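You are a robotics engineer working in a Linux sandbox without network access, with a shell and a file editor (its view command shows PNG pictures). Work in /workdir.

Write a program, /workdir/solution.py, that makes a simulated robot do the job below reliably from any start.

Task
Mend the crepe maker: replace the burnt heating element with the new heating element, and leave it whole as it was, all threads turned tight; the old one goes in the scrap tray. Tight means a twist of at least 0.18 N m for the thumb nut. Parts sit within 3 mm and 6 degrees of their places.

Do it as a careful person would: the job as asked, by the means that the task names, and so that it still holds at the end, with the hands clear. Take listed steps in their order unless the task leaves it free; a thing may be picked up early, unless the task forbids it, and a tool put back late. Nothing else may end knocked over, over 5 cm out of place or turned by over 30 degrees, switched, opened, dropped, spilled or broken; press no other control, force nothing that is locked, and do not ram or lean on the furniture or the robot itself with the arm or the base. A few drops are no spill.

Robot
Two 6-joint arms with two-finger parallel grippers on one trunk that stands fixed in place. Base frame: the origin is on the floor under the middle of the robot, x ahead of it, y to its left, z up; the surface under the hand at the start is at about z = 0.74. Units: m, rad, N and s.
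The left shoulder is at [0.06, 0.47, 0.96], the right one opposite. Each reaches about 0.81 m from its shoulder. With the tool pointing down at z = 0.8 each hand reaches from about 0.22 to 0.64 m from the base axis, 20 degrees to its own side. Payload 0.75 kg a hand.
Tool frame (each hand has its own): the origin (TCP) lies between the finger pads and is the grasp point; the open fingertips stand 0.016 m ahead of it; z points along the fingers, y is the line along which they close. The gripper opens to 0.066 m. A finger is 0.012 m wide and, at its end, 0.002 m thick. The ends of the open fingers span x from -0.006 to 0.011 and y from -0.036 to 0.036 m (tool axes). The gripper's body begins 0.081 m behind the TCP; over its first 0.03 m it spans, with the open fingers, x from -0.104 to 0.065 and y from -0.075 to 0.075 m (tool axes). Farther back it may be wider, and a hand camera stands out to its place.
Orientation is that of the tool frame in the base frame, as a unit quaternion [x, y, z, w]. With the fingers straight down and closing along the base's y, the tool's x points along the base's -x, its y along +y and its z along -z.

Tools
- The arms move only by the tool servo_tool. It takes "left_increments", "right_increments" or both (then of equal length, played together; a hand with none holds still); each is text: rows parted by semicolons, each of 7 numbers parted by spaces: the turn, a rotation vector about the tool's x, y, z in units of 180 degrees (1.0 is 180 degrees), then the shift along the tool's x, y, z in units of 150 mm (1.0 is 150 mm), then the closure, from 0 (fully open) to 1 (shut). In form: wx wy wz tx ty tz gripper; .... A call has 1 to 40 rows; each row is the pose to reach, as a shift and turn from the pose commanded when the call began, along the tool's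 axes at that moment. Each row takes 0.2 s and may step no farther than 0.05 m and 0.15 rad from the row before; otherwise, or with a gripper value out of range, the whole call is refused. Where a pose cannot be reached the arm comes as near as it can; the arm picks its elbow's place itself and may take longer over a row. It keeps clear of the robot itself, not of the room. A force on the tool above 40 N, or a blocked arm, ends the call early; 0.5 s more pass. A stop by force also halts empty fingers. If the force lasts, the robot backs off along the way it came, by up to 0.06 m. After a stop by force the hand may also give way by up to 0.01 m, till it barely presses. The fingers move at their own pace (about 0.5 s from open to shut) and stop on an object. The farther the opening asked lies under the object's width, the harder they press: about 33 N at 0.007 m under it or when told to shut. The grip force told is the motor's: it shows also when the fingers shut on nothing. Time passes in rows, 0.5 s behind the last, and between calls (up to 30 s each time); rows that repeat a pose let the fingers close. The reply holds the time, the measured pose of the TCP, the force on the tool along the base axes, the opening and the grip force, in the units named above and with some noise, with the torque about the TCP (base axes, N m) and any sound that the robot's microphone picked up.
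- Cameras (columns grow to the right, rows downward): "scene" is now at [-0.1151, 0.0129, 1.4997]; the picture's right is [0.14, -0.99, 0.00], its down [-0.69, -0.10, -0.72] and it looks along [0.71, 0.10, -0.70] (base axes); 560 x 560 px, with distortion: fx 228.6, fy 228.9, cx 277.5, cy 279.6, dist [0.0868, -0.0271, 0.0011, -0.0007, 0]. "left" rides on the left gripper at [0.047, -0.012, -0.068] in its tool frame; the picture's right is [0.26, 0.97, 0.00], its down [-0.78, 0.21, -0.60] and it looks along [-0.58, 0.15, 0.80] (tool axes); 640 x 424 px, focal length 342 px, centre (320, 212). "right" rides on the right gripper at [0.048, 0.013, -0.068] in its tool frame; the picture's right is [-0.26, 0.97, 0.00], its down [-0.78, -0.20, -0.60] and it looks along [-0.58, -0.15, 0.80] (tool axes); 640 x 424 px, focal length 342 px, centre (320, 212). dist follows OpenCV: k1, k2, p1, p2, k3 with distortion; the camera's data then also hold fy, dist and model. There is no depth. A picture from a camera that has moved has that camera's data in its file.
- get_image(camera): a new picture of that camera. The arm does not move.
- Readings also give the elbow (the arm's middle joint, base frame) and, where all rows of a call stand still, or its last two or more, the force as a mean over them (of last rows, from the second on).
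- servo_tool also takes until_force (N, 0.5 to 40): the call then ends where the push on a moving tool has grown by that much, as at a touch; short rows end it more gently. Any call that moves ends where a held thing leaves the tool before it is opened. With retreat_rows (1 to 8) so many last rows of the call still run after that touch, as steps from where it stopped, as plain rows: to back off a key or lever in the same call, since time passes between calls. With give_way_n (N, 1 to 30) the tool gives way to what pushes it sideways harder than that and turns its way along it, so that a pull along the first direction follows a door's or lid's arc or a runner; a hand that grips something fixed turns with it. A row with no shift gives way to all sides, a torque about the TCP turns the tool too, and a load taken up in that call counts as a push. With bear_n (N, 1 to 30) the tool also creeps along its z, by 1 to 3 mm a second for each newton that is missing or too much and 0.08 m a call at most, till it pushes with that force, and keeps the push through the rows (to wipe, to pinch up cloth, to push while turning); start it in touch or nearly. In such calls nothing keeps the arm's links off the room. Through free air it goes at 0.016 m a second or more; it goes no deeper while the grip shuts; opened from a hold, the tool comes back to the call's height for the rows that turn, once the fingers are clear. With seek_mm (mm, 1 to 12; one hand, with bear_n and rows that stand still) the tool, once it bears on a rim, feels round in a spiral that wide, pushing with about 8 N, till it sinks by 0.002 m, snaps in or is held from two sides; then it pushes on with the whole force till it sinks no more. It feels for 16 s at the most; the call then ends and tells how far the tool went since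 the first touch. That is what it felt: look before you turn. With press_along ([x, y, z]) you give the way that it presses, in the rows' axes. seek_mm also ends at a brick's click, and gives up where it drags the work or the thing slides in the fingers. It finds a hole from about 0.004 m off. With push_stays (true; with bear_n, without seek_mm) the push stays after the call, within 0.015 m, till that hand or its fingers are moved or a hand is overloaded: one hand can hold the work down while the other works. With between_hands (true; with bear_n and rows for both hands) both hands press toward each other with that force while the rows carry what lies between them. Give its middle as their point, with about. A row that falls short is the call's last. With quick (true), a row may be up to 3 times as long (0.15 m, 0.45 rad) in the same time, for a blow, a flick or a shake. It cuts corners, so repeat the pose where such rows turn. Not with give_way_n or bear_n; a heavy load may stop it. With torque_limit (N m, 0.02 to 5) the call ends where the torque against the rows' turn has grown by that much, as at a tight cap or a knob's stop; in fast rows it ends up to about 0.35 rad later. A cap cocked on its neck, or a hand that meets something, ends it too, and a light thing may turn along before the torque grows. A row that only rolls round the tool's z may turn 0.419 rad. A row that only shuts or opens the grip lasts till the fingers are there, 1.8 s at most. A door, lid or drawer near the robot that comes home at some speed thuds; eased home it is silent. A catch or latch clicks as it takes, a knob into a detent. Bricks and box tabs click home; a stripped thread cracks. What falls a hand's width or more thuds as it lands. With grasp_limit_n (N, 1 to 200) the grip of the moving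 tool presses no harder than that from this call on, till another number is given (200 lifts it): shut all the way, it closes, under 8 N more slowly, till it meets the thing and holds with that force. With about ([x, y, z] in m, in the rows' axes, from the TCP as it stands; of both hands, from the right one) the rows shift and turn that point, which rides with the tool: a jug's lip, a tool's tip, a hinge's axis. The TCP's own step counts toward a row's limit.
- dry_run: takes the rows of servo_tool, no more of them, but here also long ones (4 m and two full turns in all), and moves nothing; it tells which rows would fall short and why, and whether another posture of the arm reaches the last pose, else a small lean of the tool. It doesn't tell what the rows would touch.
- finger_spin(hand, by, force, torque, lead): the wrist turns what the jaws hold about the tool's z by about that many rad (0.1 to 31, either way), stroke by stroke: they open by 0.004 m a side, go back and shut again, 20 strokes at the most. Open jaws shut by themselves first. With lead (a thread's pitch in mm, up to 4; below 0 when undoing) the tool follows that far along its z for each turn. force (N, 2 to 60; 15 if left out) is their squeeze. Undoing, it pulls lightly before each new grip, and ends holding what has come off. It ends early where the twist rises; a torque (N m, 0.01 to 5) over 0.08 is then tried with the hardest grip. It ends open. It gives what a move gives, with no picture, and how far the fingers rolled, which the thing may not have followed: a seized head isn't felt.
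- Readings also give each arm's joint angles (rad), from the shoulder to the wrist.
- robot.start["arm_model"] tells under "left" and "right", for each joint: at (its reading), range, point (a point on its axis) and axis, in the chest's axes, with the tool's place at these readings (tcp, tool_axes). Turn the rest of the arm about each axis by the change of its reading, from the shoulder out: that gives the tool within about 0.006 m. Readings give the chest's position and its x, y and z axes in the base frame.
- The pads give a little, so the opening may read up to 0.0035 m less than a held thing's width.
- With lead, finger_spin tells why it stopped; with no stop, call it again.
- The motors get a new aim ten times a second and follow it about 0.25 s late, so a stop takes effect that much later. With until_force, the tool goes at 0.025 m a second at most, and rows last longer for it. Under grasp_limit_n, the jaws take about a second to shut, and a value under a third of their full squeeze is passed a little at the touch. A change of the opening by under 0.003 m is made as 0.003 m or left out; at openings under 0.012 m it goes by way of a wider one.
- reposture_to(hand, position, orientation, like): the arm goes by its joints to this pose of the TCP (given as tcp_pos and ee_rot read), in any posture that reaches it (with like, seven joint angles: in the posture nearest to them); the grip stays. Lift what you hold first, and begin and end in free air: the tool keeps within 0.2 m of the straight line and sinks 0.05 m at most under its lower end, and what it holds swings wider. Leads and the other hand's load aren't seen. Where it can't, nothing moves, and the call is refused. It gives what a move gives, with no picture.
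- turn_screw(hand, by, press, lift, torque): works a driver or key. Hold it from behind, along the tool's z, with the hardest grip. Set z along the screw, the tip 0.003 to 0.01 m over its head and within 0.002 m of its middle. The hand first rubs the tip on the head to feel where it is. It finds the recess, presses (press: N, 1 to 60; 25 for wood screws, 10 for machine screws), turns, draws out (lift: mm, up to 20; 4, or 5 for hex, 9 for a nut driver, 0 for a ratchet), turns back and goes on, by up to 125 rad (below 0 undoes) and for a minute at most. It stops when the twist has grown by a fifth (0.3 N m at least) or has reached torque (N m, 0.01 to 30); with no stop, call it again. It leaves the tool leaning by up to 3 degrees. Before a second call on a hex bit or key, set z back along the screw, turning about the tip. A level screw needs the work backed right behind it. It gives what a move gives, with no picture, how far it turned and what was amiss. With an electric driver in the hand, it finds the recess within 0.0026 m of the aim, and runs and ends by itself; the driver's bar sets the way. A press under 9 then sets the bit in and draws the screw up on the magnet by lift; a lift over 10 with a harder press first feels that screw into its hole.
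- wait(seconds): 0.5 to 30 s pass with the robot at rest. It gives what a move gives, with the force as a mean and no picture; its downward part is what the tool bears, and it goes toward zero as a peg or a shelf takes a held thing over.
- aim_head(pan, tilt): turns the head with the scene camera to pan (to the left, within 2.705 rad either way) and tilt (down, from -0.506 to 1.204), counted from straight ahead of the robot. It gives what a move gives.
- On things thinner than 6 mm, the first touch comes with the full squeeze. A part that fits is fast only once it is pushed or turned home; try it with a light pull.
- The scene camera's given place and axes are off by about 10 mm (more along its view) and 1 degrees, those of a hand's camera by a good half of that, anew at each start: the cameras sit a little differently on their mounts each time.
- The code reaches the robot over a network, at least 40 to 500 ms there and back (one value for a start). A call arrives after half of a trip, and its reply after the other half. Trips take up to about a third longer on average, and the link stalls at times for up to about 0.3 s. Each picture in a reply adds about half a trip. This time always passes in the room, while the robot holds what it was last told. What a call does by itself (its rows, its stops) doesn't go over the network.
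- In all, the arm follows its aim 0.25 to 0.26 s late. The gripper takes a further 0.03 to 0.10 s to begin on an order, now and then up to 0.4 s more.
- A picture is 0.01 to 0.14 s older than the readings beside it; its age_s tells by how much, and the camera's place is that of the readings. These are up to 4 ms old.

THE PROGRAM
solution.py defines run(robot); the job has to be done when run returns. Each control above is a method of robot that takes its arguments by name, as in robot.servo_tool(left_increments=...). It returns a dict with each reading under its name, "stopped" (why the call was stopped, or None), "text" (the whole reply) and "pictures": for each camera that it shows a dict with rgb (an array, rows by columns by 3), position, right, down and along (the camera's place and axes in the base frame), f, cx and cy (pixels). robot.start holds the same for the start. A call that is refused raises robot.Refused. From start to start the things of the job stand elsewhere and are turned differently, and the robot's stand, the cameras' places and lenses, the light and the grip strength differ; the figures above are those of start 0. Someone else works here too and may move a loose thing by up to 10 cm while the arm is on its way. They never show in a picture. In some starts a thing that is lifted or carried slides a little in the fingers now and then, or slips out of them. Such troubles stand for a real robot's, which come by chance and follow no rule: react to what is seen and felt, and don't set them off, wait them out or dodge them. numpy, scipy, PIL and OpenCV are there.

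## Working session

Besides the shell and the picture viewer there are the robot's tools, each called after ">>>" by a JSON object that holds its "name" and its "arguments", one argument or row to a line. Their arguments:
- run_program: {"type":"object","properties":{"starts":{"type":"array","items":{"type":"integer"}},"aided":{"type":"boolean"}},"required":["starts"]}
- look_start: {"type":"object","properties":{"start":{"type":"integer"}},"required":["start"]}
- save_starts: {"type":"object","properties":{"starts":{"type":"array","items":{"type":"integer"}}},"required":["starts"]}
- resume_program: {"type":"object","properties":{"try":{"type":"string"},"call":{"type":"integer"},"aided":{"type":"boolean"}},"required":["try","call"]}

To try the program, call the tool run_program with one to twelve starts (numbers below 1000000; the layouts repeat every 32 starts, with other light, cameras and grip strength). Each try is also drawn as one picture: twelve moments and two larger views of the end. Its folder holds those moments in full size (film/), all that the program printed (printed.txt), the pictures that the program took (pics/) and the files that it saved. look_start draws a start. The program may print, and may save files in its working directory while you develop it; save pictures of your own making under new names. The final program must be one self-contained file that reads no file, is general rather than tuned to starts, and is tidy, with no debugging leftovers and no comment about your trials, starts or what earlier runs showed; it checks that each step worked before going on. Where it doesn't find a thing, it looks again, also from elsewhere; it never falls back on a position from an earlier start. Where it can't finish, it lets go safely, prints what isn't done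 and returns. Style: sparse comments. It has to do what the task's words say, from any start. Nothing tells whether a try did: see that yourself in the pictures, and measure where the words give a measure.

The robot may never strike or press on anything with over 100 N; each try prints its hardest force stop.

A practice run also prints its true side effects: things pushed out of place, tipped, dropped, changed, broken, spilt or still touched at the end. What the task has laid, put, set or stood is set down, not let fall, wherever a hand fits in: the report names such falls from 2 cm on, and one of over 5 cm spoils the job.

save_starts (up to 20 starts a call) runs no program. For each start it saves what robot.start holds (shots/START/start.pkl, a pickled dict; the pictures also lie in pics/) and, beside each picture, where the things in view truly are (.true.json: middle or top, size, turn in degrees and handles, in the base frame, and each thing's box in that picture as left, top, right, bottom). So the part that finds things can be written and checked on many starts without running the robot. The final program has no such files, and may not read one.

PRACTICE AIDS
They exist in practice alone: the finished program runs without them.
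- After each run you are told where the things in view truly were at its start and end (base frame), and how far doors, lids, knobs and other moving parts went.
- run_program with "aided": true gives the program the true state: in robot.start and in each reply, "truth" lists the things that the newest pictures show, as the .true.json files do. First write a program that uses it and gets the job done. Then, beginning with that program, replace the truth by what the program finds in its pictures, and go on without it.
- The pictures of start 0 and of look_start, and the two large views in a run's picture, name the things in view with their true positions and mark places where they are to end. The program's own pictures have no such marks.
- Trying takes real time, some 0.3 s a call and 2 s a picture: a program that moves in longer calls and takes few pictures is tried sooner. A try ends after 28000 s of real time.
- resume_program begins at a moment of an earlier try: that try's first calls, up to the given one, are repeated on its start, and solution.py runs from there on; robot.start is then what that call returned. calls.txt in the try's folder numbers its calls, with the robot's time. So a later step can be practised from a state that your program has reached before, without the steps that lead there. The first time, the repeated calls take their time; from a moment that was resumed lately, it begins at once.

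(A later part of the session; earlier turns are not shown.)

```bash
cd /workdir/dev; cat src/20_vision.py src/30_shapes.py
```

```text
# ---------------------------------------------------------------- fitting outlines to pictures

class Shape:
    """Outline samples and hiding solids of a rigid thing. Built in mm, kept in m."""

    def __init__(self, step=1.5):
        self.step, self.rows, self.solids = step, [], []
        self.weight = 1.0

    def curve(self, P, T, length, r=0.0, side=0, faces=None, own=-1):
        row = np.zeros((len(P), 18))
        row[:, :3], row[:, 3:6] = P * MM, T
        row[:, 6:11] = r * MM, side, own, length / len(P) * MM, self.weight
        if faces is not None:
            row[:, 11:17] = np.ravel(faces)
        row[:, 17] = len(self.rows)
        self.rows.append(row)
        self.data = np.vstack(self.rows)

    def line(self, a, b, **kw):
        a, b = np.array(a, float), np.array(b, float)
        n = max(2, int(norm(b - a) / self.step + 0.37))
        self.curve(a + np.outer((np.arange(n) + 0.5) / n, b - a), unit(b - a), norm(b - a), **kw)

    def circle(self, x, y, z, radius, span=(0, 2 * np.pi), **kw):
        length = radius * (span[1] - span[0])
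        n = max(10, int(length / self.step + 0.37))
        a = span[0] + (np.arange(n) + 0.5) / n * (span[1] - span[0])
        c, s = np.cos(a), np.sin(a)
        self.curve(np.c_[x + radius * c, y + radius * s, z + 0 * a], np.c_[-s, c, 0 * a], length, **kw)

    def box(self, lo, hi, r=0.0, foot=True):
        lo, hi = np.minimum(lo, hi).astype(float), np.maximum(lo, hi).astype(float)
        self.solids.append(('box', (lo + 0.3 + 0.3 * r) * MM, (hi - 0.3 - 0.3 * r) * MM))
        for k, i, j in ((0, 1, 2), (1, 2, 0), (2, 0, 1)):
            for si, sj in ((-1, -1), (-1, 1), (1, -1), (1, 1)):
                if not foot and ((i == 2 and si < 0) or (j == 2 and sj < 0)):
                    continue
                a = lo + r
                a[i], a[j] = (hi[i] - r if si > 0 else a[i]), (hi[j] - r if sj > 0 else a[j])
                b = a.copy()
                b[k] = hi[k] - r
                if r == 0:
                    self.line(a, b)
                    continue
                for side in (-1, 1):
                    self.line(a, b, r=r, side=side, faces=(si * np.eye(3)[i], sj * np.eye(3)[j]),
                              own=len(self.solids) - 1)

    def drum(self, x, y, r, z0, z1, foot=True, top=True):
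        self.solids.append(('drum', np.array([x, y, z0 + 0.2]) * MM, np.array([r - 0.3, 0, z1 - 0.2]) * MM))
        for z in [z0] * foot + [z1] * top:
            self.circle(x, y, z, r)
        for side in (-1, 1):
            self.line((x, y, z0), (x, y, z1), r=r, side=side, own=len(self.solids) - 1)

    def hides(self, P, eye, own=-1):
        hidden = np.zeros(len(P), bool)
        D = eye - P
        D[np.abs(D) < 1e-9] = 1e-9
        for k, (kind, a, b) in enumerate(self.solids):
            t0, t1 = (a - P) / D, (b - P) / D
            near, far = np.minimum(t0, t1), np.maximum(t0, t1)
            if kind == 'box':
                near, far = near.max(1), far.min(1)
            else:
                o, d = P[:, :2] - a[:2], D[:, :2]
                dd = (d * d).sum(1)
                mid = -(o * d).sum(1) / dd
                half2 = mid ** 2 - ((o * o).sum(1) - b[0] ** 2) / dd
                half = np.where(half2 > 0, np.sqrt(np.abs(half2)), -1.0)
                near, far = np.maximum(near[:, 2], mid - half), np.minimum(far[:, 2], mid + half)
            hidden |= (far > np.maximum(near, 0)) & (near < 1) & (own != k)
        return hidden

    def points(self, eye, rows=slice(None)):
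        d = self.data[rows]
        P, T, r = d[:, :3], d[:, 3:6], d[:, 6]
        across = eye - P
        across -= T * (across * T).sum(1)[:, None]
        sine = np.clip(r / (norm(across) + 1e-9), 0, 1)[:, None]
        across = unit(across)
        n = d[:, 7:8] * np.cross(T, across) * np.sqrt(1 - sine ** 2) + across * sine
        facing = ((n * d[:, 11:14]).sum(1) >= 0) & ((n * d[:, 14:17]).sum(1) >= 0)
        return P + r[:, None] * n, facing


class Picture:
    """A camera picture with its lens, edge maps and a mask of the pixels that may be used."""

    def __init__(self, raw):
        self.rgb = np.ascontiguousarray(raw['rgb'])
        self.K = np.array([[raw['f'], 0, raw['cx']], [0, raw.get('fy', raw['f']), raw['cy']], [0, 0, 1.0]])
        if 'dist' in raw:
            self.rgb = cv2.undistort(self.rgb, self.K, np.array(raw['dist'], float))
        self.h, self.w = self.rgb.shape[:2]
        self.told = np.eye(4)
        self.told[:3, :3] = Rotation.from_matrix(np.c_[raw['right'], raw['down'], raw['along']]).as_matrix()
        self.told[:3, 3] = raw['position']
        self.pose = self.told
        level = np.percentile(self.rgb[..., 1], 80) + 10.0
        self.soft = cv2.GaussianBlur(np.sqrt((self.rgb.astype(np.float32) + 4) / level), (0, 0), 0.8)
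        self.free = np.ones((self.h, self.w), np.uint8)
        self.maps = {}

    def project(self, P):
        return P[..., :2] / np.maximum(P[..., 2:], 1e-3) * self.K.diagonal()[:2] + self.K[:2, 2] - 0.5

    def ray(self, uv):
        uv = np.asarray(uv, float)
        return np.concatenate([(uv + 0.5 - self.K[:2, 2]) / self.K.diagonal()[:2], np.ones_like(uv[..., :1])], -1)

    def on_level(self, uv, z):
        d = self.ray(uv) @ self.pose[:3, :3].T
        return self.pose[:3, 3] + d * ((z - self.pose[2, 3]) / np.minimum(d[..., 2:], -1e-3))

    def pixel(self, P):
        return self.project(apply(inv(self.pose), P))

    def usable(self, uv, margin=3):
        u, v = np.round(uv[..., 0]).astype(int), np.round(uv[..., 1]).astype(int)
        inside = (u >= margin) & (u < self.w - margin) & (v >= margin) & (v < self.h - margin)
        return inside & (self.free[np.clip(v, 0, self.h - 1), np.clip(u, 0, self.w - 1)] > 0)

    def sample(self, uv, image=None):
        uv = uv.astype(np.float32)
        return cv2.remap(self.soft if image is None else image, uv[..., 0], uv[..., 1], cv2.INTER_LINEAR,
                         borderMode=cv2.BORDER_REPLICATE)

    def edge_maps(self, blur):
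        """Nearness to an edge, for each of twelve directions."""
        if blur not in self.maps:
            soft = cv2.GaussianBlur(self.soft, (0, 0), 0.6)
            gx, gy = cv2.Sobel(soft, -1, 1, 0, scale=0.125), cv2.Sobel(soft, -1, 0, 1, scale=0.125)
            xx, yy, xy = (cv2.GaussianBlur(g.sum(2), (0, 0), 1) for g in (gx * gx, gy * gy, gx * gy))
            angle = 0.5 * np.arctan2(2 * xy, xx - yy)
            size = np.sqrt(np.hypot(xx - yy, 2 * xy))
            size = size ** 2 / (size ** 2 + 0.035 ** 2) * self.free
            grow = cv2.getStructuringElement(cv2.MORPH_ELLIPSE, (blur | 1, blur | 1))
            maps = []
            for k in range(12):
                m = (size * np.cos(angle - k * np.pi / 12) ** 24).astype(np.float32)
                m = cv2.GaussianBlur(cv2.dilate(m, grow), (0, 0), max(0.5, blur / 2.5))
                maps.append(np.pad((m - 0.6 * cv2.blur(m, (41, 41))) * self.free, 1))
            self.maps[blur] = np.array(maps)
        return self.maps[blur]

    def support(self, uv, normal, blur):
        k = np.round(np.arctan2(normal[..., 1], normal[..., 0]) * 12 / np.pi).astype(int) % 12
        u = np.clip(uv[..., 0] + 1.5, 0, self.w + 1).astype(int)
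        v = np.clip(uv[..., 1] + 1.5, 0, self.h + 1).astype(int)
        return self.edge_maps(blur)[k, v, u]

    def edges_near(self, uv, normal, reach):
        """Offsets along the normals, and strengths, of the edges that cross them."""
        pitch = 0.5 if reach < 5 else 1.0
        s = np.arange(-reach - 1.5, reach + 1.6, pitch)
        line = uv[:, None] + s[None, :, None] * normal[:, None]
        along = normal[:, None, ::-1] * (1, -1)
        profile = sum(self.sample(line + t * along) for t in (-1.5, 0, 1.5)) / 3
        g = norm(profile[:, 2:] - profile[:, :-2]) / (2 * pitch)
        a, b, c = g[:, :-2], g[:, 1:-1], g[:, 2:]
        peak = (b > a) & (b >= c) & (b > 0.012) & self.usable(line[:, 2:-2], 1)
        offset = s[2:-2] + pitch * np.clip(0.5 * (a - c) / np.minimum(a - 2 * b + c, -1e-9), -0.5, 0.5)
        return offset, np.where(peak, b ** 2 / (b ** 2 + 0.03 ** 2) * np.sqrt(b / (g.max(1)[:, None] + 1e-9)), 0)


def outline(pic, shape, T, others=(), spacing=3.0, masked=True):
    """The visible samples of a shape at pose T in the camera: rows, points, pixels, normals, weights."""
    eye = inv(T)[:3, 3]
    P, ok = shape.points(eye)
    C = apply(T, P)
    uv = pic.project(C)
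    run = pic.project(C + shape.data[:, 9:10] * (shape.data[:, 3:6] @ T[:3, :3].T)) - uv
    length = np.minimum(norm(run), spacing)
    ok &= (C[:, 2] > 0.02) & (np.diff(np.floor(np.cumsum(length) / spacing + 1e-6), prepend=0) > 0)
    ok &= pic.usable(uv, 3) if masked else (np.abs(uv - pic.K[:2, 2]) < pic.K[:2, 2] + 60).all(1)
    rows = np.flatnonzero(ok)
    rows = rows[~shape.hides(P[rows], eye, shape.data[rows, 8])]
    for other, place in others:
        back = inv(place)
        rows = rows[~other.hides(apply(back, C[rows]), back[:3, 3])]
    return rows, P[rows], uv[rows], unit(run[rows])[:, ::-1] * (1, -1), shape.data[rows, 10]


class Fit:
    """A pose in a camera, how sure it is, and how much of the outline the picture bears out."""

    def __init__(self, T, info, share=0.0, count=0.0):
        self.T, self.info, self.share, self.count = T, info, share, count


def refine(pic, shape, T, spread, others=(), reaches=(8, 5, 3, 2), prior=None):
    """Pulls the outline onto the picture's edges. spread: doubt of the prior along and about the shape's axes."""
    prior = T if prior is None else prior
    stiff = np.diag(1 / np.square(spread)) if np.ndim(spread) == 1 else spread
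    fit = Fit(T, np.zeros((6, 6)))
    for reach in reaches:
        rows, P, uv, normal, weight = outline(pic, shape, T, others)
        if len(rows) < 6:
            return Fit(T, np.zeros((6, 6)))
        offset, strength = pic.edges_near(uv, normal, reach)
        for scale in (reach / 1.5, reach / 2.2, reach / 3, reach / 3):
            C = apply(T, P)
            miss = offset - ((pic.project(C) - uv) * normal).sum(1)[:, None]
            vote = strength / (1 + (miss / scale) ** 2) ** 2
            best = vote.argmax(1)[:, None]
            miss, vote = np.take_along_axis(miss, best, 1)[:, 0], np.take_along_axis(vote, best, 1)[:, 0]
            slope = np.c_[normal, -(normal * C[:, :2]).sum(1) / C[:, 2]] * (pic.K[0, 0] / C[:, 2:]) @ T[:3, :3]
            J = np.c_[slope, np.cross(P, slope)]
            w = vote * weight / (1.0 + scale ** 2)
            info = J.T @ (J * w[:, None])
            step = np.linalg.solve(info + stiff, J.T @ (w * miss) - stiff @ twist(inv(prior) @ T))
            T = T @ tf(step[:3], step[3:])
        good = ((strength > 0.2) & (np.abs(miss[:, None] + offset - np.take_along_axis(offset, best, 1)) < 1.3)).any(1)
        fit = Fit(T, info, float(good @ weight / weight.sum()), float(good @ weight))
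    return fit


def swing(pic, shape, T, others=(), reach=48, rolls=(0,), zooms=(1,), keep=3):
    """Poses that fit best when the camera is swung by up to reach pixels."""
    blur = 5 if reach > 20 else 3
    steps = np.arange(-reach, reach + 1, blur - 1.0)
    shifts = np.stack(np.meshgrid(steps, steps), -1).reshape(-1, 2)
    rows, P, uv, normal, weight = outline(pic, shape, T, others, spacing=6.0, masked=False)
    if len(rows) < 6:
        return [T]
    C = apply(T, P)
    middle = unit(unit(C).mean(0))
    turns = Rotation.from_rotvec(np.c_[-shifts[:, 1], shifts[:, 0], 0 * shifts[:, 0]] / pic.K[0, 0]).as_matrix()
    found = []
    for roll in rolls:
        for zoom in zooms:
            move = tf(middle * (zoom - 1) * norm(C).mean(), middle * roll)
            score = pic.support(pic.project(apply(move, C) @ turns.transpose(0, 2, 1)), normal, blur) @ weight
            grid = score.reshape(len(steps), -1).astype(np.float32)
            for k in np.flatnonzero(grid == cv2.dilate(grid, np.ones((3, 3)))):
                found.append((score[k], k, move))
    found.sort(key=lambda f: -f[0])
    return [tf(w=Rotation.from_matrix(turns[k]).as_rotvec()) @ move @ T for _, k, move in found[:keep]]


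# ---------------------------------------------------------------- the things, in mm

MOUNT = {'left': tf((0.0476, -0.0126, -0.068), (-0.5435, -0.4183, 1.2643)),
         'right': tf((0.0476, 0.0126, -0.068), (-0.4479, -0.5818, 1.759))}


def finger_corners(opening, back):
    """The four corners of a finger's cross-section, back mm behind its tip."""
    y, z = opening / 2 / MM, 16 - back
    return np.array([(x, y + thick, z) for thick in (0.099 * back, 2.08 + 0.432 * back)
                     for x in (7.73 + 0.203 * back, -2.06 - 0.359 * back)])


def fingers_shape(opening):
    s = Shape(1.0)
    for mirror in ((1, 1, 1), (1, -1, 1)):
        tip, near, mid, far = (finger_corners(opening, back) * mirror for back in (0, 1, 26, 40))
        s.line(tip[0], tip[1])
        s.line(near[1], far[1])
        s.line(near[2], mid[2])
    return s


def mask_fingers(pic, mount, opening):
    for mirror in ((1, 1, 1), (1, -1, 1)):
        base = np.array([(x, opening / 2 / MM + y, z) for x in (-25, 30) for y in (4, 32) for z in (-22, -55)])
        for P in (np.vstack([finger_corners(opening, back) for back in (0, 62)]), base):
            uv = pic.project(apply(inv(mount), P * mirror * MM))
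            hull = cv2.convexHull(np.clip(uv, -5000, 5000).astype(np.int32))
            cv2.fillConvexPoly(pic.free, hull, 0)
            cv2.polylines(pic.free, [hull], True, 0, 7)


STUD_X = 130


def add_housing(s):
    s.box((-147.1, -117, 0), (147.1, 117, 61), r=2.2, foot=False)
    for x in (-STUD_X, STUD_X):
        s.drum(x, 0, 12, 61, 103.5, top=False)


def add_plate(s):
    s.drum(0, 0, 109.4, 105.7, 114.8)
    s.drum(0, 0, 107.7, 72.5, 105.7, top=False)
    for g in (-1, 1):
        s.box((100 * g, -17.9, 103.5), (165 * g, 17.9, 109))
        s.box((157.3 * g, -27.7, 93.7), (176.8 * g, 27.7, 114.1), r=3.7)


def add_nut(s, x=0.0, z=0.0):
    s.drum(x, 0, 13.75, z + 6.3, z + 18.1)
    s.drum(x, 0, 7.6, z, z + 6.3, top=False)
    s.circle(x, 0, z + 18.1, 3.05)


def maker_shape(nuts=(-1, 1)):
    s = Shape()
    add_housing(s)
    add_plate(s)
    for g in nuts:
        add_nut(s, g * STUD_X, 109)
    return s
```

```bash
cd /workdir/dev; cat src/40_arm.py devhead.py exp.sh
```

```text
# ---------------------------------------------------------------- the robot

class Trouble(Exception):
    pass


FRICTION = np.array([5, 9, 7, 4, 3, 6]) * 1e-3
ARM_DOUBT = [0.02, 0.012, 0.018, 0.05, 0.04, 0.05] + [0.7 * MM] * 3 + [0.2 * DEG] * 3
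OPEN = 0.066


def closure(opening):
    return float(np.clip(1 - opening / OPEN, 0, 1))


class Rig:
    def __init__(self, robot):
        self.robot, self.now = robot, robot.start
        self.state = np.zeros(24)
        self.doubt = np.diag(np.square(ARM_DOUBT * 2 + [0] * 6))
        self.anchor = np.eye(4)
        self.left, self.right = Arm(self, 'left', 0), Arm(self, 'right', 12)

    def call(self, tool, **arguments):
        self.now = getattr(self.robot, tool)(**arguments)
        return self.now

    def set_anchor(self, T):
        """Takes a thing that stands level at a known height, somewhere near T, as the mark to learn from."""
        self.anchor = flat(*T[:2, 3], TABLE, yaw_of(T))
        self.doubt[24:], self.doubt[:, 24:] = 0, 0
        self.doubt[24:, 24:] = np.diag(np.square([0.05, 0.05, 0.5 * MM, 0.1 * DEG, 0.1 * DEG, 0.3]))

    def picture(self, camera):
        return Picture(self.robot.get_image(camera=camera)['pictures'][camera])

    def play(self, aims, free=False, **options):
        """Plays commanded poses, a list for each arm. False if it was cut short."""
        count = max(len(path) for path in aims.values())
        aims = {arm: list(path) + [path[-1]] * (count - len(path)) for arm, path in aims.items()}
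        for k in range(0, count, 40):
            before = {arm: arm.q for arm in aims}
            rows = {arm.name + '_increments': arm.rows(path[k:k + 40]) for arm, path in aims.items()}
            reply = self.call('servo_tool', **rows, **options)
            cut = bool(reply['stopped']) or 'out of reach' in reply['text']
            for arm, path in aims.items():
                arm.aim = path[k:k + 40][-1]
                if cut or {'bear_n', 'give_way_n'} & set(options):
                    arm.resync()
                elif free and k + 40 >= count:
                    arm.rebase(before[arm])
            if cut:
                return False
        return True


class Arm:
    """One arm. Poses are true ones: what the joints read, corrected by what the camera has shown."""

    def __init__(self, rig, name, first):
        self.rig, self.name, self.side, self.first = rig, name, SIDE[name], first
        self.aim = self.read_pose()
        self.grip = closure(self.opening)
        self.mount = MOUNT[name]
        self.way = np.zeros(6)

    @property
    def error(self):
        """Offsets of the six joints and of the camera's mount."""
        return self.rig.state[self.first:self.first + 12]

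    def read(self, what):
        return self.rig.now[self.name + '_' + what]

    def read_pose(self):
        return tf(self.read('tcp_pos'), Rotation.from_quat(self.read('ee_rot')).as_rotvec())

    @property
    def opening(self):
        return self.read('opening')

    def joints_of(self, T):
        q = inverse(self.side, T)
        read = np.delete(self.read('joint angles'), 2)
        return q if np.abs(q - read).max() < 0.1 else read

    @property
    def q(self):
        return self.joints_of(self.read_pose())

    def true(self, q):
        return forward(self.side, q + self.error[:6])

    @property
    def pose(self):
        return self.true(self.q)

    def solve(self, T):
        return inverse(self.side, T) - self.error[:6]

    def reaches(self, *poses, spare=0.0):
        q, margin = np.array([self.solve(T) for T in poses]), spare * np.array([0.1, 0.1, 0.45, 0.1, 0.1, 0.1])
        return bool(np.all(q > LOW + margin) and np.all(q < HIGH - margin))

    def resync(self):
        self.aim = self.read_pose()

    def rebase(self, before):
        """After a move through free air the command can only be a friction's breadth from the joints."""
        q = self.q
        lead = self.joints_of(self.aim) - q
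        lead = np.where(np.abs(q - before) > 0.012, self.way * FRICTION, np.clip(lead, -1.4 * FRICTION, 1.4 * FRICTION))
        self.aim = forward(self.side, q + lead)

    def rows(self, path):
        back = inv(self.aim)
        return '; '.join(' '.join('%.6f' % v for v in (*rotvec(back @ T) / np.pi, *(back @ T)[:3, 3] / 0.15, self.grip))
                         for T in path)

    def aims(self, joints):
        """Commands that lead each joint by its friction, so that the tool follows the path."""
        q, lead, out = self.q, self.joints_of(self.aim) - self.q, []
        for target in joints:
            moves = np.abs(target - q) > 2.5e-3
            self.way = np.where(moves, np.sign(target - q), self.way)
            lead = np.where(moves, self.way * FRICTION, lead)
            q = np.where(moves, target, q)
            out.append(forward(self.side, q + lead))
        return out

    def swing_path(self, T):
        a, b = self.q, self.solve(T)
        if not self.reaches(T):
            raise Trouble('a pose is out of reach of the %s arm' % self.name)
        for n in range(1, 200):
            joints = [a + (b - a) * k / n for k in range(n + 1)]
            poses = [forward(self.side, q) for q in joints]
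            steps = np.array([twist(inv(A) @ B) for A, B in zip(poses, poses[1:])])
            if norm(steps[:, :3]).max() < 0.03 and norm(steps[:, 3:]).max() < 0.115:
                return self.aims(joints[1:])

    def path(self, poses, step=0.02):
        A, joints = self.pose, []
        for B in poses:
            move = twist(inv(A) @ B)
            n = int(max(norm(move[:3]) / step, norm(move[3:]) / 0.1)) + 1
            joints += [self.solve(blend(A, B, k / n)) for k in range(1, n + 1)]
            A = B
        if np.isnan(joints).any():
            raise Trouble('a path is out of reach of the %s arm' % self.name)
        return self.aims(joints)

    def swing(self, T):
        return self.rig.play({self: self.swing_path(T)}, free=True)

    def line(self, *poses, step=0.02, free=True, **options):
        return self.rig.play({self: self.path(poses, step)}, free=free, **options)

    def relax(self):
        self.rig.play({self: [self.read_pose()]})

    def hold(self, rows=2, **options):
        return self.rig.play({self: [self.aim] * rows}, **options)

    def fingers(self, opening, **options):
        self.grip = closure(opening)
        self.hold(1, **options)

    def settle(self, T, tolerance=1.5 * MM, tries=2):
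        for _ in range(tries):
            if norm((T - self.pose)[:3, 3]) < tolerance:
                return
            self.line(T)

    # the camera

    def camera(self, q):
        return self.true(q) @ tf(self.error[6:9], self.error[9:]) @ self.mount

    def look(self, mask=True):
        pic = self.rig.picture(self.name)
        pic.q = self.joints_of(pic.told @ inv(MOUNT[self.name]))
        pic.pose = self.camera(pic.q)
        if mask:
            mask_fingers(pic, self.mount, self.opening)
        return pic

    def view(self, target, distance, yaw, pitch=0.0, row=0.25):
        """The tool pose that shows a point above the middle of the picture."""
        T = down((0, 0, 0), yaw, pitch)
        return tf(np.asarray(target) - apply(T @ self.mount, unit(np.array([0, -row, 1])) * distance)) @ T

    def find_mount(self):
        """Finds where the camera sits, from the fingers' outline at two openings."""
        prior, spread = inv(MOUNT[self.name]), np.array([4 * MM] * 3 + [0.4 * DEG] * 3)
        stiff = np.diag(spread ** -2)
        for opening in (OPEN, 0.036):
            self.fingers(opening)
            pic, shape = self.look(mask=False), fingers_shape(self.opening)
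            starts = swing(pic, shape, prior, zooms=(0.88, 0.94, 1, 1.06, 1.12), keep=8) if opening == OPEN else [prior]
            fit = max((refine(pic, shape, T, stiff, reaches=(12, 8, 5, 3, 2), prior=prior) for T in starts),
                      key=lambda f: f.count)
            if fit.share < 0.8:
                self.fingers(OPEN)
                return False
            prior, stiff = fit.T, stiff + fit.info
        self.mount = inv(prior)
        self.fingers(OPEN)
        return True

    def learn(self, pic, fit):
        """Kalman update of the arms' offsets and the anchor's pose from a view of the anchor."""
        rig = self.rig
        P, joints = rig.doubt, np.arange(6) + self.first
        P[joints, joints] += 0.7e-3 ** 2
        state, anchor = rig.state, rig.anchor

        def residual(x):
            rig.state = state + x[:24]
            return twist(inv(fit.T) @ inv(self.camera(pic.q)) @ anchor @ tf(x[24:27], x[27:]))

        R = 4 * np.linalg.inv(fit.info + np.eye(6)) + np.diag(np.square([0.4 * MM] * 3 + [0.1 * DEG] * 3))
        x = np.zeros(30)
        for _ in range(2):
            r = residual(x)
            H = np.array([(residual(x + 1e-5 * e) - r) / 1e-5 for e in np.eye(30)]).T
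            K = P @ H.T @ np.linalg.inv(H @ P @ H.T + R)
            x = K @ (H @ x - r)
        rig.state, rig.anchor = state + x[:24], anchor @ tf(x[24:27], x[27:])
        rig.doubt = P - K @ H @ P
        pic.pose = self.camera(pic.q)


# ---------------------------------------------------------------- development only
import pickle, os, time
np.set_printoptions(precision=4, suppress=True, linewidth=200)
LOGF = open('log.txt', 'a'); LOG = []; NPIC = [0]
def log(*a):
    print(*a, file=LOGF, flush=True)
def say(*a):
    print(*a); log(*a)
def extra(r):
    return ' | '.join(l for l in r['text'].split('\n') if not l.startswith(('left_', 'right_', 'chest', 'head', 'clock')) and 'joints allow' not in l)
def mmdeg(T):
    return np.round(twist(T) * [1e3, 1e3, 1e3, 1 / DEG, 1 / DEG, 1 / DEG], 1)
NCALL = [0]; T0 = time.time()
START = int(os.getcwd().split('start')[-1]) if 'start' in os.getcwd() else -1
def _call(self, tool, **kw):
    r = getattr(self.robot, tool)(**kw); NCALL[0] += 1
    if 'left_tcp_pos' in r: self.now = r
    hs = [h for h in SIDE if h + '_increments' in kw or kw.get('hand') == h] or (list(SIDE) if tool == 'wait' else [])
    opts = {k: (v if 'incr' not in k else v.count(';') + 1) for k, v in kw.items()}
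    s = '#%d %.1f %s %s' % (NCALL[0], r.get('clock', 0), tool[:6], ' '.join('%s=%s' % (k.replace('_increments', ''), v) for k, v in opts.items()))
    for h in hs:
        a = getattr(self, h)
        s += ' %s%s F%s T%s op %.1f/%.0f' % (h[0].upper(), np.round(a.pose[:3, 3] * 1e3, 1), r[h + '_force'], r[h + '_wrist_torque'], r[h + '_opening'] * 1e3, r[h + '_grip_force'])
    log(s, r['stopped'] or '', extra(r), 'rt%d' % (time.time() - T0))
    return r
Rig.call = _call
def _picture(self, camera):
    r = self.robot.get_image(camera=camera); NCALL[0] += 1
    NPIC[0] += 1
    arm = getattr(self, camera, None)
    pickle.dump(dict(pic=r['pictures'][camera], cam=camera, last={k: v for k, v in self.now.items() if k != 'pictures'}, truth=r.get('truth'), call=NCALL[0],
                     mount=arm and arm.mount, error=arm and arm.error), open('v%03d.pkl' % NPIC[0], 'wb'))
    self.truth = r.get('truth')
    log('#%d pic %d %s' % (NCALL[0], NPIC[0], camera))
    return Picture(r['pictures'][camera])
Rig.picture = _picture
def dump_state(rig, name, **more):
    st = dict(arms={h: {k: v for k, v in vars(getattr(rig, h)).items() if k != 'rig'} for h in SIDE}, more=more, call=NCALL[0], rig={k: getattr(rig, k) for k in ('state', 'doubt', 'anchor')})
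    pickle.dump(st, open('state_%s.pkl' % name, 'wb')); say('STATE', name, 'call', NCALL[0])
def load_state(rig, path):
    st = pickle.load(open(path, 'rb'))
    for h in SIDE: vars(getattr(rig, h)).update(st['arms'][h])
    vars(rig).update(st['rig'])
    NCALL[0] = st['call']
    return st['more']
def truth(rig, name, t=None):
    return [flat(*x['centre'][:2], x['foot_top_z'][0], x['yaw'] * DEG) for x in (t or rig.truth) if x['name'] == name]

_play = Rig.play
def play(self, aims, free=False, **o):
    q0 = {a: (a.q, a.joints_of(a.aim)) for a in aims}
    r = _play(self, aims, free, **o)
    with open('moves.pkl', 'ab') as f:
        for a, p in aims.items():
            pickle.dump(dict(call=NCALL[0], arm=a.name, free=free, q0=q0[a][0], aim0=q0[a][1], cmd=[inverse(a.side, T) for T in p], q=a.q, F=a.read('force'), T=a.read('wrist_torque'), ok=r, op=a.opening), f)
    return r
Rig.play = play
#!/bin/bash
# usage: exp.sh file  -> builds solution.py from the library, dev helpers and an experiment
cd /workdir/dev; cat src/[0-8]*.py devhead.py "$1" > ../solution.py; python3 -m py_compile ../solution.py
```

```bash
cd /workdir/dev; cat ecommon.py
```

```text
def find(pic, shape, T, wide=False, others=(), sg=np.array([15 * MM] * 3 + [4 * DEG] * 3)):
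    T0 = inv(pic.pose) @ T
    others = [(s, inv(pic.pose) @ P) for s, P in others]
    starts = swing(pic, shape, T0, others, reach=60, rolls=(-.06, 0, .06), zooms=(.96, 1, 1.04)) if wide else swing(pic, shape, T0, others, reach=18, keep=2)
    return max([refine(pic, shape, S, sg, others, reaches=(12, 8, 5, 3, 2), prior=T0) for S in starts], key=lambda f: f.count)

def see(arm, shape, wide=False, moved=False):
    rig = arm.rig; M = rig.anchor
    if moved: rig.set_anchor(M)
    pic = arm.look(); f = find(pic, shape, M, wide)
    if f.share > .6: arm.learn(pic, f)
    log('see %.2f %d' % (f.share, f.count), mmdeg(inv(M) @ pic.pose @ f.T), mmdeg(inv(rig.anchor) @ pic.pose @ f.T))
    return rig.anchor

def setup(rig):
    L, R = rig.left, rig.right
    rig.set_anchor(truth(rig, 'crepe maker housing', rig.robot.start['truth'])[0])
    rig.play({L: L.swing_path(down((0.36, 0.42, 0.97), 0.)), R: R.swing_path(down((0.36, -0.3, 0.95), 0.))}, free=True)
    say(L.find_mount(), R.find_mount())
    S = maker_shape()
    for k, (p, d, yaw) in enumerate((((0, 0, .1), .3, -.6), ((0, 0, .1), .26, -1.6), ((-.1, 0, .1), .2, 0.4))):
        L.swing(L.view(apply(rig.anchor, p), d, yaw))
        see(L, S, wide=True)

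def roll_rows(A, angle, shift=(0, 0, 0)):
    n = int(abs(angle) / 0.415) + 1
    return [tf(np.array(shift) * k / n) @ A @ rz(angle * k / n) for k in range(1, n + 1)]

def things(rig, *names):
    return [t['centre'] + [t['yaw'], t['tilt']] for t in rig.truth if any(n in t['name'] for n in names)]

NUT = Shape(1.0); add_nut(NUT)
def see_nut(arm, p):
    pic = arm.look()
    f = find(pic, NUT, tf(p), sg=np.array([6 * MM] * 3 + [1 * DEG] * 3))
    n = apply(pic.pose @ f.T, (0, 0, 0.018)) - (0, 0, 0.018)
    log('nut %.2f %d' % (f.share, f.count), np.round(apply(inv(arm.pose), n) * 1e3, 1), 'z %.1f' % ((n[2] - TABLE) * 1e3))
    return n if f.share > .6 else p

PAD = np.array([0.0028, 0, 0.016])
def tips(p, yaw=0.0, pitch=0.0):
    return down(p, yaw, pitch) @ tf(-PAD)

ON_NUT = np.array([0.002, 0, 0.026])
def over_nut(arm, p, q6, lift=0.0):
    T = down(p + (0, 0, lift), 0.0)
    return T @ rz(-arm.side * (q6 - arm.solve(T @ tf(-ON_NUT))[5])) @ tf(-ON_NUT)

def rolled(A, angle, shift=(0, 0, 0)):
    n = int(abs(angle) / 0.415) + 1
    return [tf(np.array(shift) * k / n) @ A @ rz(angle * k / n) for k in range(1, n + 1)]

def centre(arm, p, q6):
    p = see_nut(arm, p)
    for k in range(3):
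        e = apply(inv(arm.pose), p) - ON_NUT
        if abs(e[0]) < 0.0018 and abs(e[1]) < 0.003 and abs(e[2]) < 0.002: break
        arm.line(over_nut(arm, p, q6))
    log('e', np.round((apply(inv(arm.pose), p) - ON_NUT) * 1e3, 1))
    return p

def axis_aim(arm, p):
    A = arm.read_pose()
    return tf(np.r_[(p - arm.pose[:3, 3])[:2], 0]) @ A

def unscrew(arm, p):
    rig = arm.rig; s = arm.side
    arm.grip = closure(0.04)
    arm.swing(over_nut(arm, p, -2.85 * s, 0.022))
    p = see_nut(arm, p)
    arm.line(over_nut(arm, p, -2.85 * s), step=0.012)
    for k in range(10):
        p = centre(arm, p, -2.85 * s)
        arm.fingers(0)
        A = axis_aim(arm, p)
        if not rig.play({arm: [A] + rolled(A, -5.7, (0, 0, 0.001))}) or arm.opening < 0.02: return False
        if k >= 6:
            P = arm.pose; arm.line(up(0.007) @ P, free=False)
            say(k, 'rise %.1f Fz %.1f' % ((arm.pose[2, 3] - P[2, 3]) * 1e3, arm.read('force')[2]), things(rig, 'nut', 'hous')[:2], 'rt%d' % (time.time() - T0))
            if arm.read('force')[2] > -9:
                arm.line(up(0.03) @ P); return True
            arm.relax()
        A = arm.aim; arm.grip = closure(0.04)
        rig.play({arm: [A] + rolled(A, 5.7)})
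        p = p + (0, 0, 0.001)
    return False

def park_nut(arm, xy):
    p = see_nut(arm, apply(arm.pose, ON_NUT))
    held = apply(inv(arm.pose), p)
    G = down((*xy, TABLE), 0.0) @ tf(-held)
    arm.line(up(0.03) @ arm.pose)
    H = G.copy(); H[2, 3] = arm.pose[2, 3]
    arm.swing(H); arm.line(up(0.012) @ G, step=0.03); arm.line(up(-0.003) @ G, step=0.005, free=False)
    say('park dz %.1f' % ((arm.pose - G)[2, 3] * 1e3), arm.read('force'))
    arm.relax(); arm.fingers(0.042); arm.line(up(0.03) @ G); see_nut(arm, np.array([*xy, TABLE])); arm.line(H, step=0.03)

def ear_grip(M, g, flip, pitch):
    return M @ tips((g * 0.13, 0, 0.104), flip, pitch)

def drag(arm, g, goal, S):
    rig = arm.rig; M = rig.anchor
    def plan(M):
        a = apply(M, (g * 0.13, 0, 0)); tail = apply(M, (-g * 0.2, 0, 0)); n = int(norm(goal - a) / 0.012) + 1; out = []
        for k in range(1, n + 1):
            p = a + (goal - a) * k / n; d = unit(p - tail); tail = p - 0.33 * d
            out.append(flat(*(p - 0.13 * d), np.arctan2(g * d[1], g * d[0])))
        return out
    way = plan(M)
    pitch = next(t for t in np.arange(0, 0.7, 0.05) if all(arm.reaches(ear_grip(T, g, 0, t), spare=1) for T in (M, way[-1], up(0.035) @ M, up(0.035) @ way[-1])))
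    arm.grip = closure(0.056)
    arm.swing(up(0.035) @ ear_grip(M, g, 0, pitch)); M = see(arm, S)
    arm.line(ear_grip(M, g, 0, pitch), step=0.012); arm.settle(ear_grip(M, g, 0, pitch), 0.003)
    arm.fingers(0)
    way = plan(M)
    ok = arm.line(*[ear_grip(T, g, 0, pitch) for T in way], free=False)
    G = ear_grip(way[-1], g, 0, pitch)
    say('drag', g, 'pitch %.2f op %.1f' % (pitch, arm.opening * 1e3), ok, mmdeg(inv(G) @ arm.pose), arm.read('force'))
    arm.relax(); arm.fingers(0.056)
    P = arm.pose
    arm.line(up(0.035) @ ear_grip(tf(np.r_[(P - G)[:2, 3], 0]) @ way[-1], g, 0, pitch))
    rig.set_anchor(tf(np.r_[(P - G)[:2, 3], 0]) @ way[-1]); M = see(arm, S, wide=True)
    say(' model miss', mmdeg(inv(way[-1]) @ M), things(rig, 'hous'), np.round(M[:2, 3], 3))

def shift_maker(rig, goal):
    S = maker_shape(); L = rig.left
    for k in range(5):
        miss = {g: norm(apply(goal, (g * 0.13, 0, 0)) - apply(rig.anchor, (g * 0.13, 0, 0))) for g in (-1, 1)}
        if max(miss.values()) < 0.02: return
        g = max(miss, key=miss.get)
        drag(L, g, apply(goal, (g * 0.13, 0, 0)), S)

BENCH = flat(0.41, 0.27, TABLE, -100 * DEG)
PARK = flat(0.365, -0.165, TABLE - 0.0725, -82 * DEG)
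def handle_grip(arm, P):
    g = -arm.side
    return P @ tips((g * 0.167, 0, 0.102), 0 if g < 0 else np.pi, 0.2 if g < 0 else 0.62)

def carry(rig, grips, poses, A, step=0.015, **o):
    way = []
    for B in poses:
        m = twist(inv(A) @ B); n = int(max(norm(m[:3]) / step, norm(m[3:]) / 0.05)) + 1
        way += [blend(A, B, k / n) for k in range(1, n + 1)]; A = B
    return rig.play({arm: arm.aims([arm.solve(P @ G) for P in way]) for arm, G in grips.items()}, **o)

def plate_off(rig):
    L, R = rig.left, rig.right; S = maker_shape(())
    for arm in (R, L):
        arm.grip = 0.0
        for back in (0.10, 0.04):
            arm.swing(handle_grip(arm, rig.anchor) @ up(-back)); see(arm, S, wide=back > 0.05)
        G = handle_grip(arm, rig.anchor)
        arm.line(G @ up(-0.02)); see(arm, S); G = handle_grip(arm, rig.anchor); arm.line(G, step=0.012); arm.settle(G, 0.002)
        say(arm.name, mmdeg(inv(G) @ arm.pose))
    dump_state(rig, 'p')
    L.grip = R.grip = 1.0
    rig.play({L: [L.aim], R: [R.aim]})
    M = rig.anchor
    grips = {a: inv(M) @ a.pose for a in (L, R)}
    carry(rig, grips, [up(0.02) @ M], M, 0.007); L.look(); R.look(); say(things(rig, 'plate', 'hous'), L.read('force'), R.read('force'), L.opening, R.opening)
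    carry(rig, grips, [up(0.07) @ M], up(0.02) @ M); say('up', L.read('force'), R.read('force'), [mmdeg(inv(up(0.07) @ M @ G) @ a.pose) for a, G in grips.items()])
    L.look(); R.look(); say(things(rig, 'plate', 'hous'))
    carry(rig, grips, [up(0.1425) @ PARK, up(0.015) @ PARK], up(0.07) @ M, 0.022); say('down', L.read('force'), R.read('force'), [mmdeg(inv(up(0.015) @ PARK @ G) @ a.pose) for a, G in grips.items()])
    carry(rig, grips, [up(-0.002) @ PARK], up(0.015) @ PARK, 0.006); say(L.read('force'), R.read('force'))
    rig.play({a: [a.read_pose()] for a in grips})
    L.grip = R.grip = 0.0
    rig.play({L: [L.aim], R: [R.aim]})
    rig.play({a: a.path([a.pose @ up(-0.04), up(0.09) @ a.pose @ up(-0.04)]) for a in grips}, free=True)
    L.look(); R.look(); say(things(rig, 'plate', 'hous'))
```

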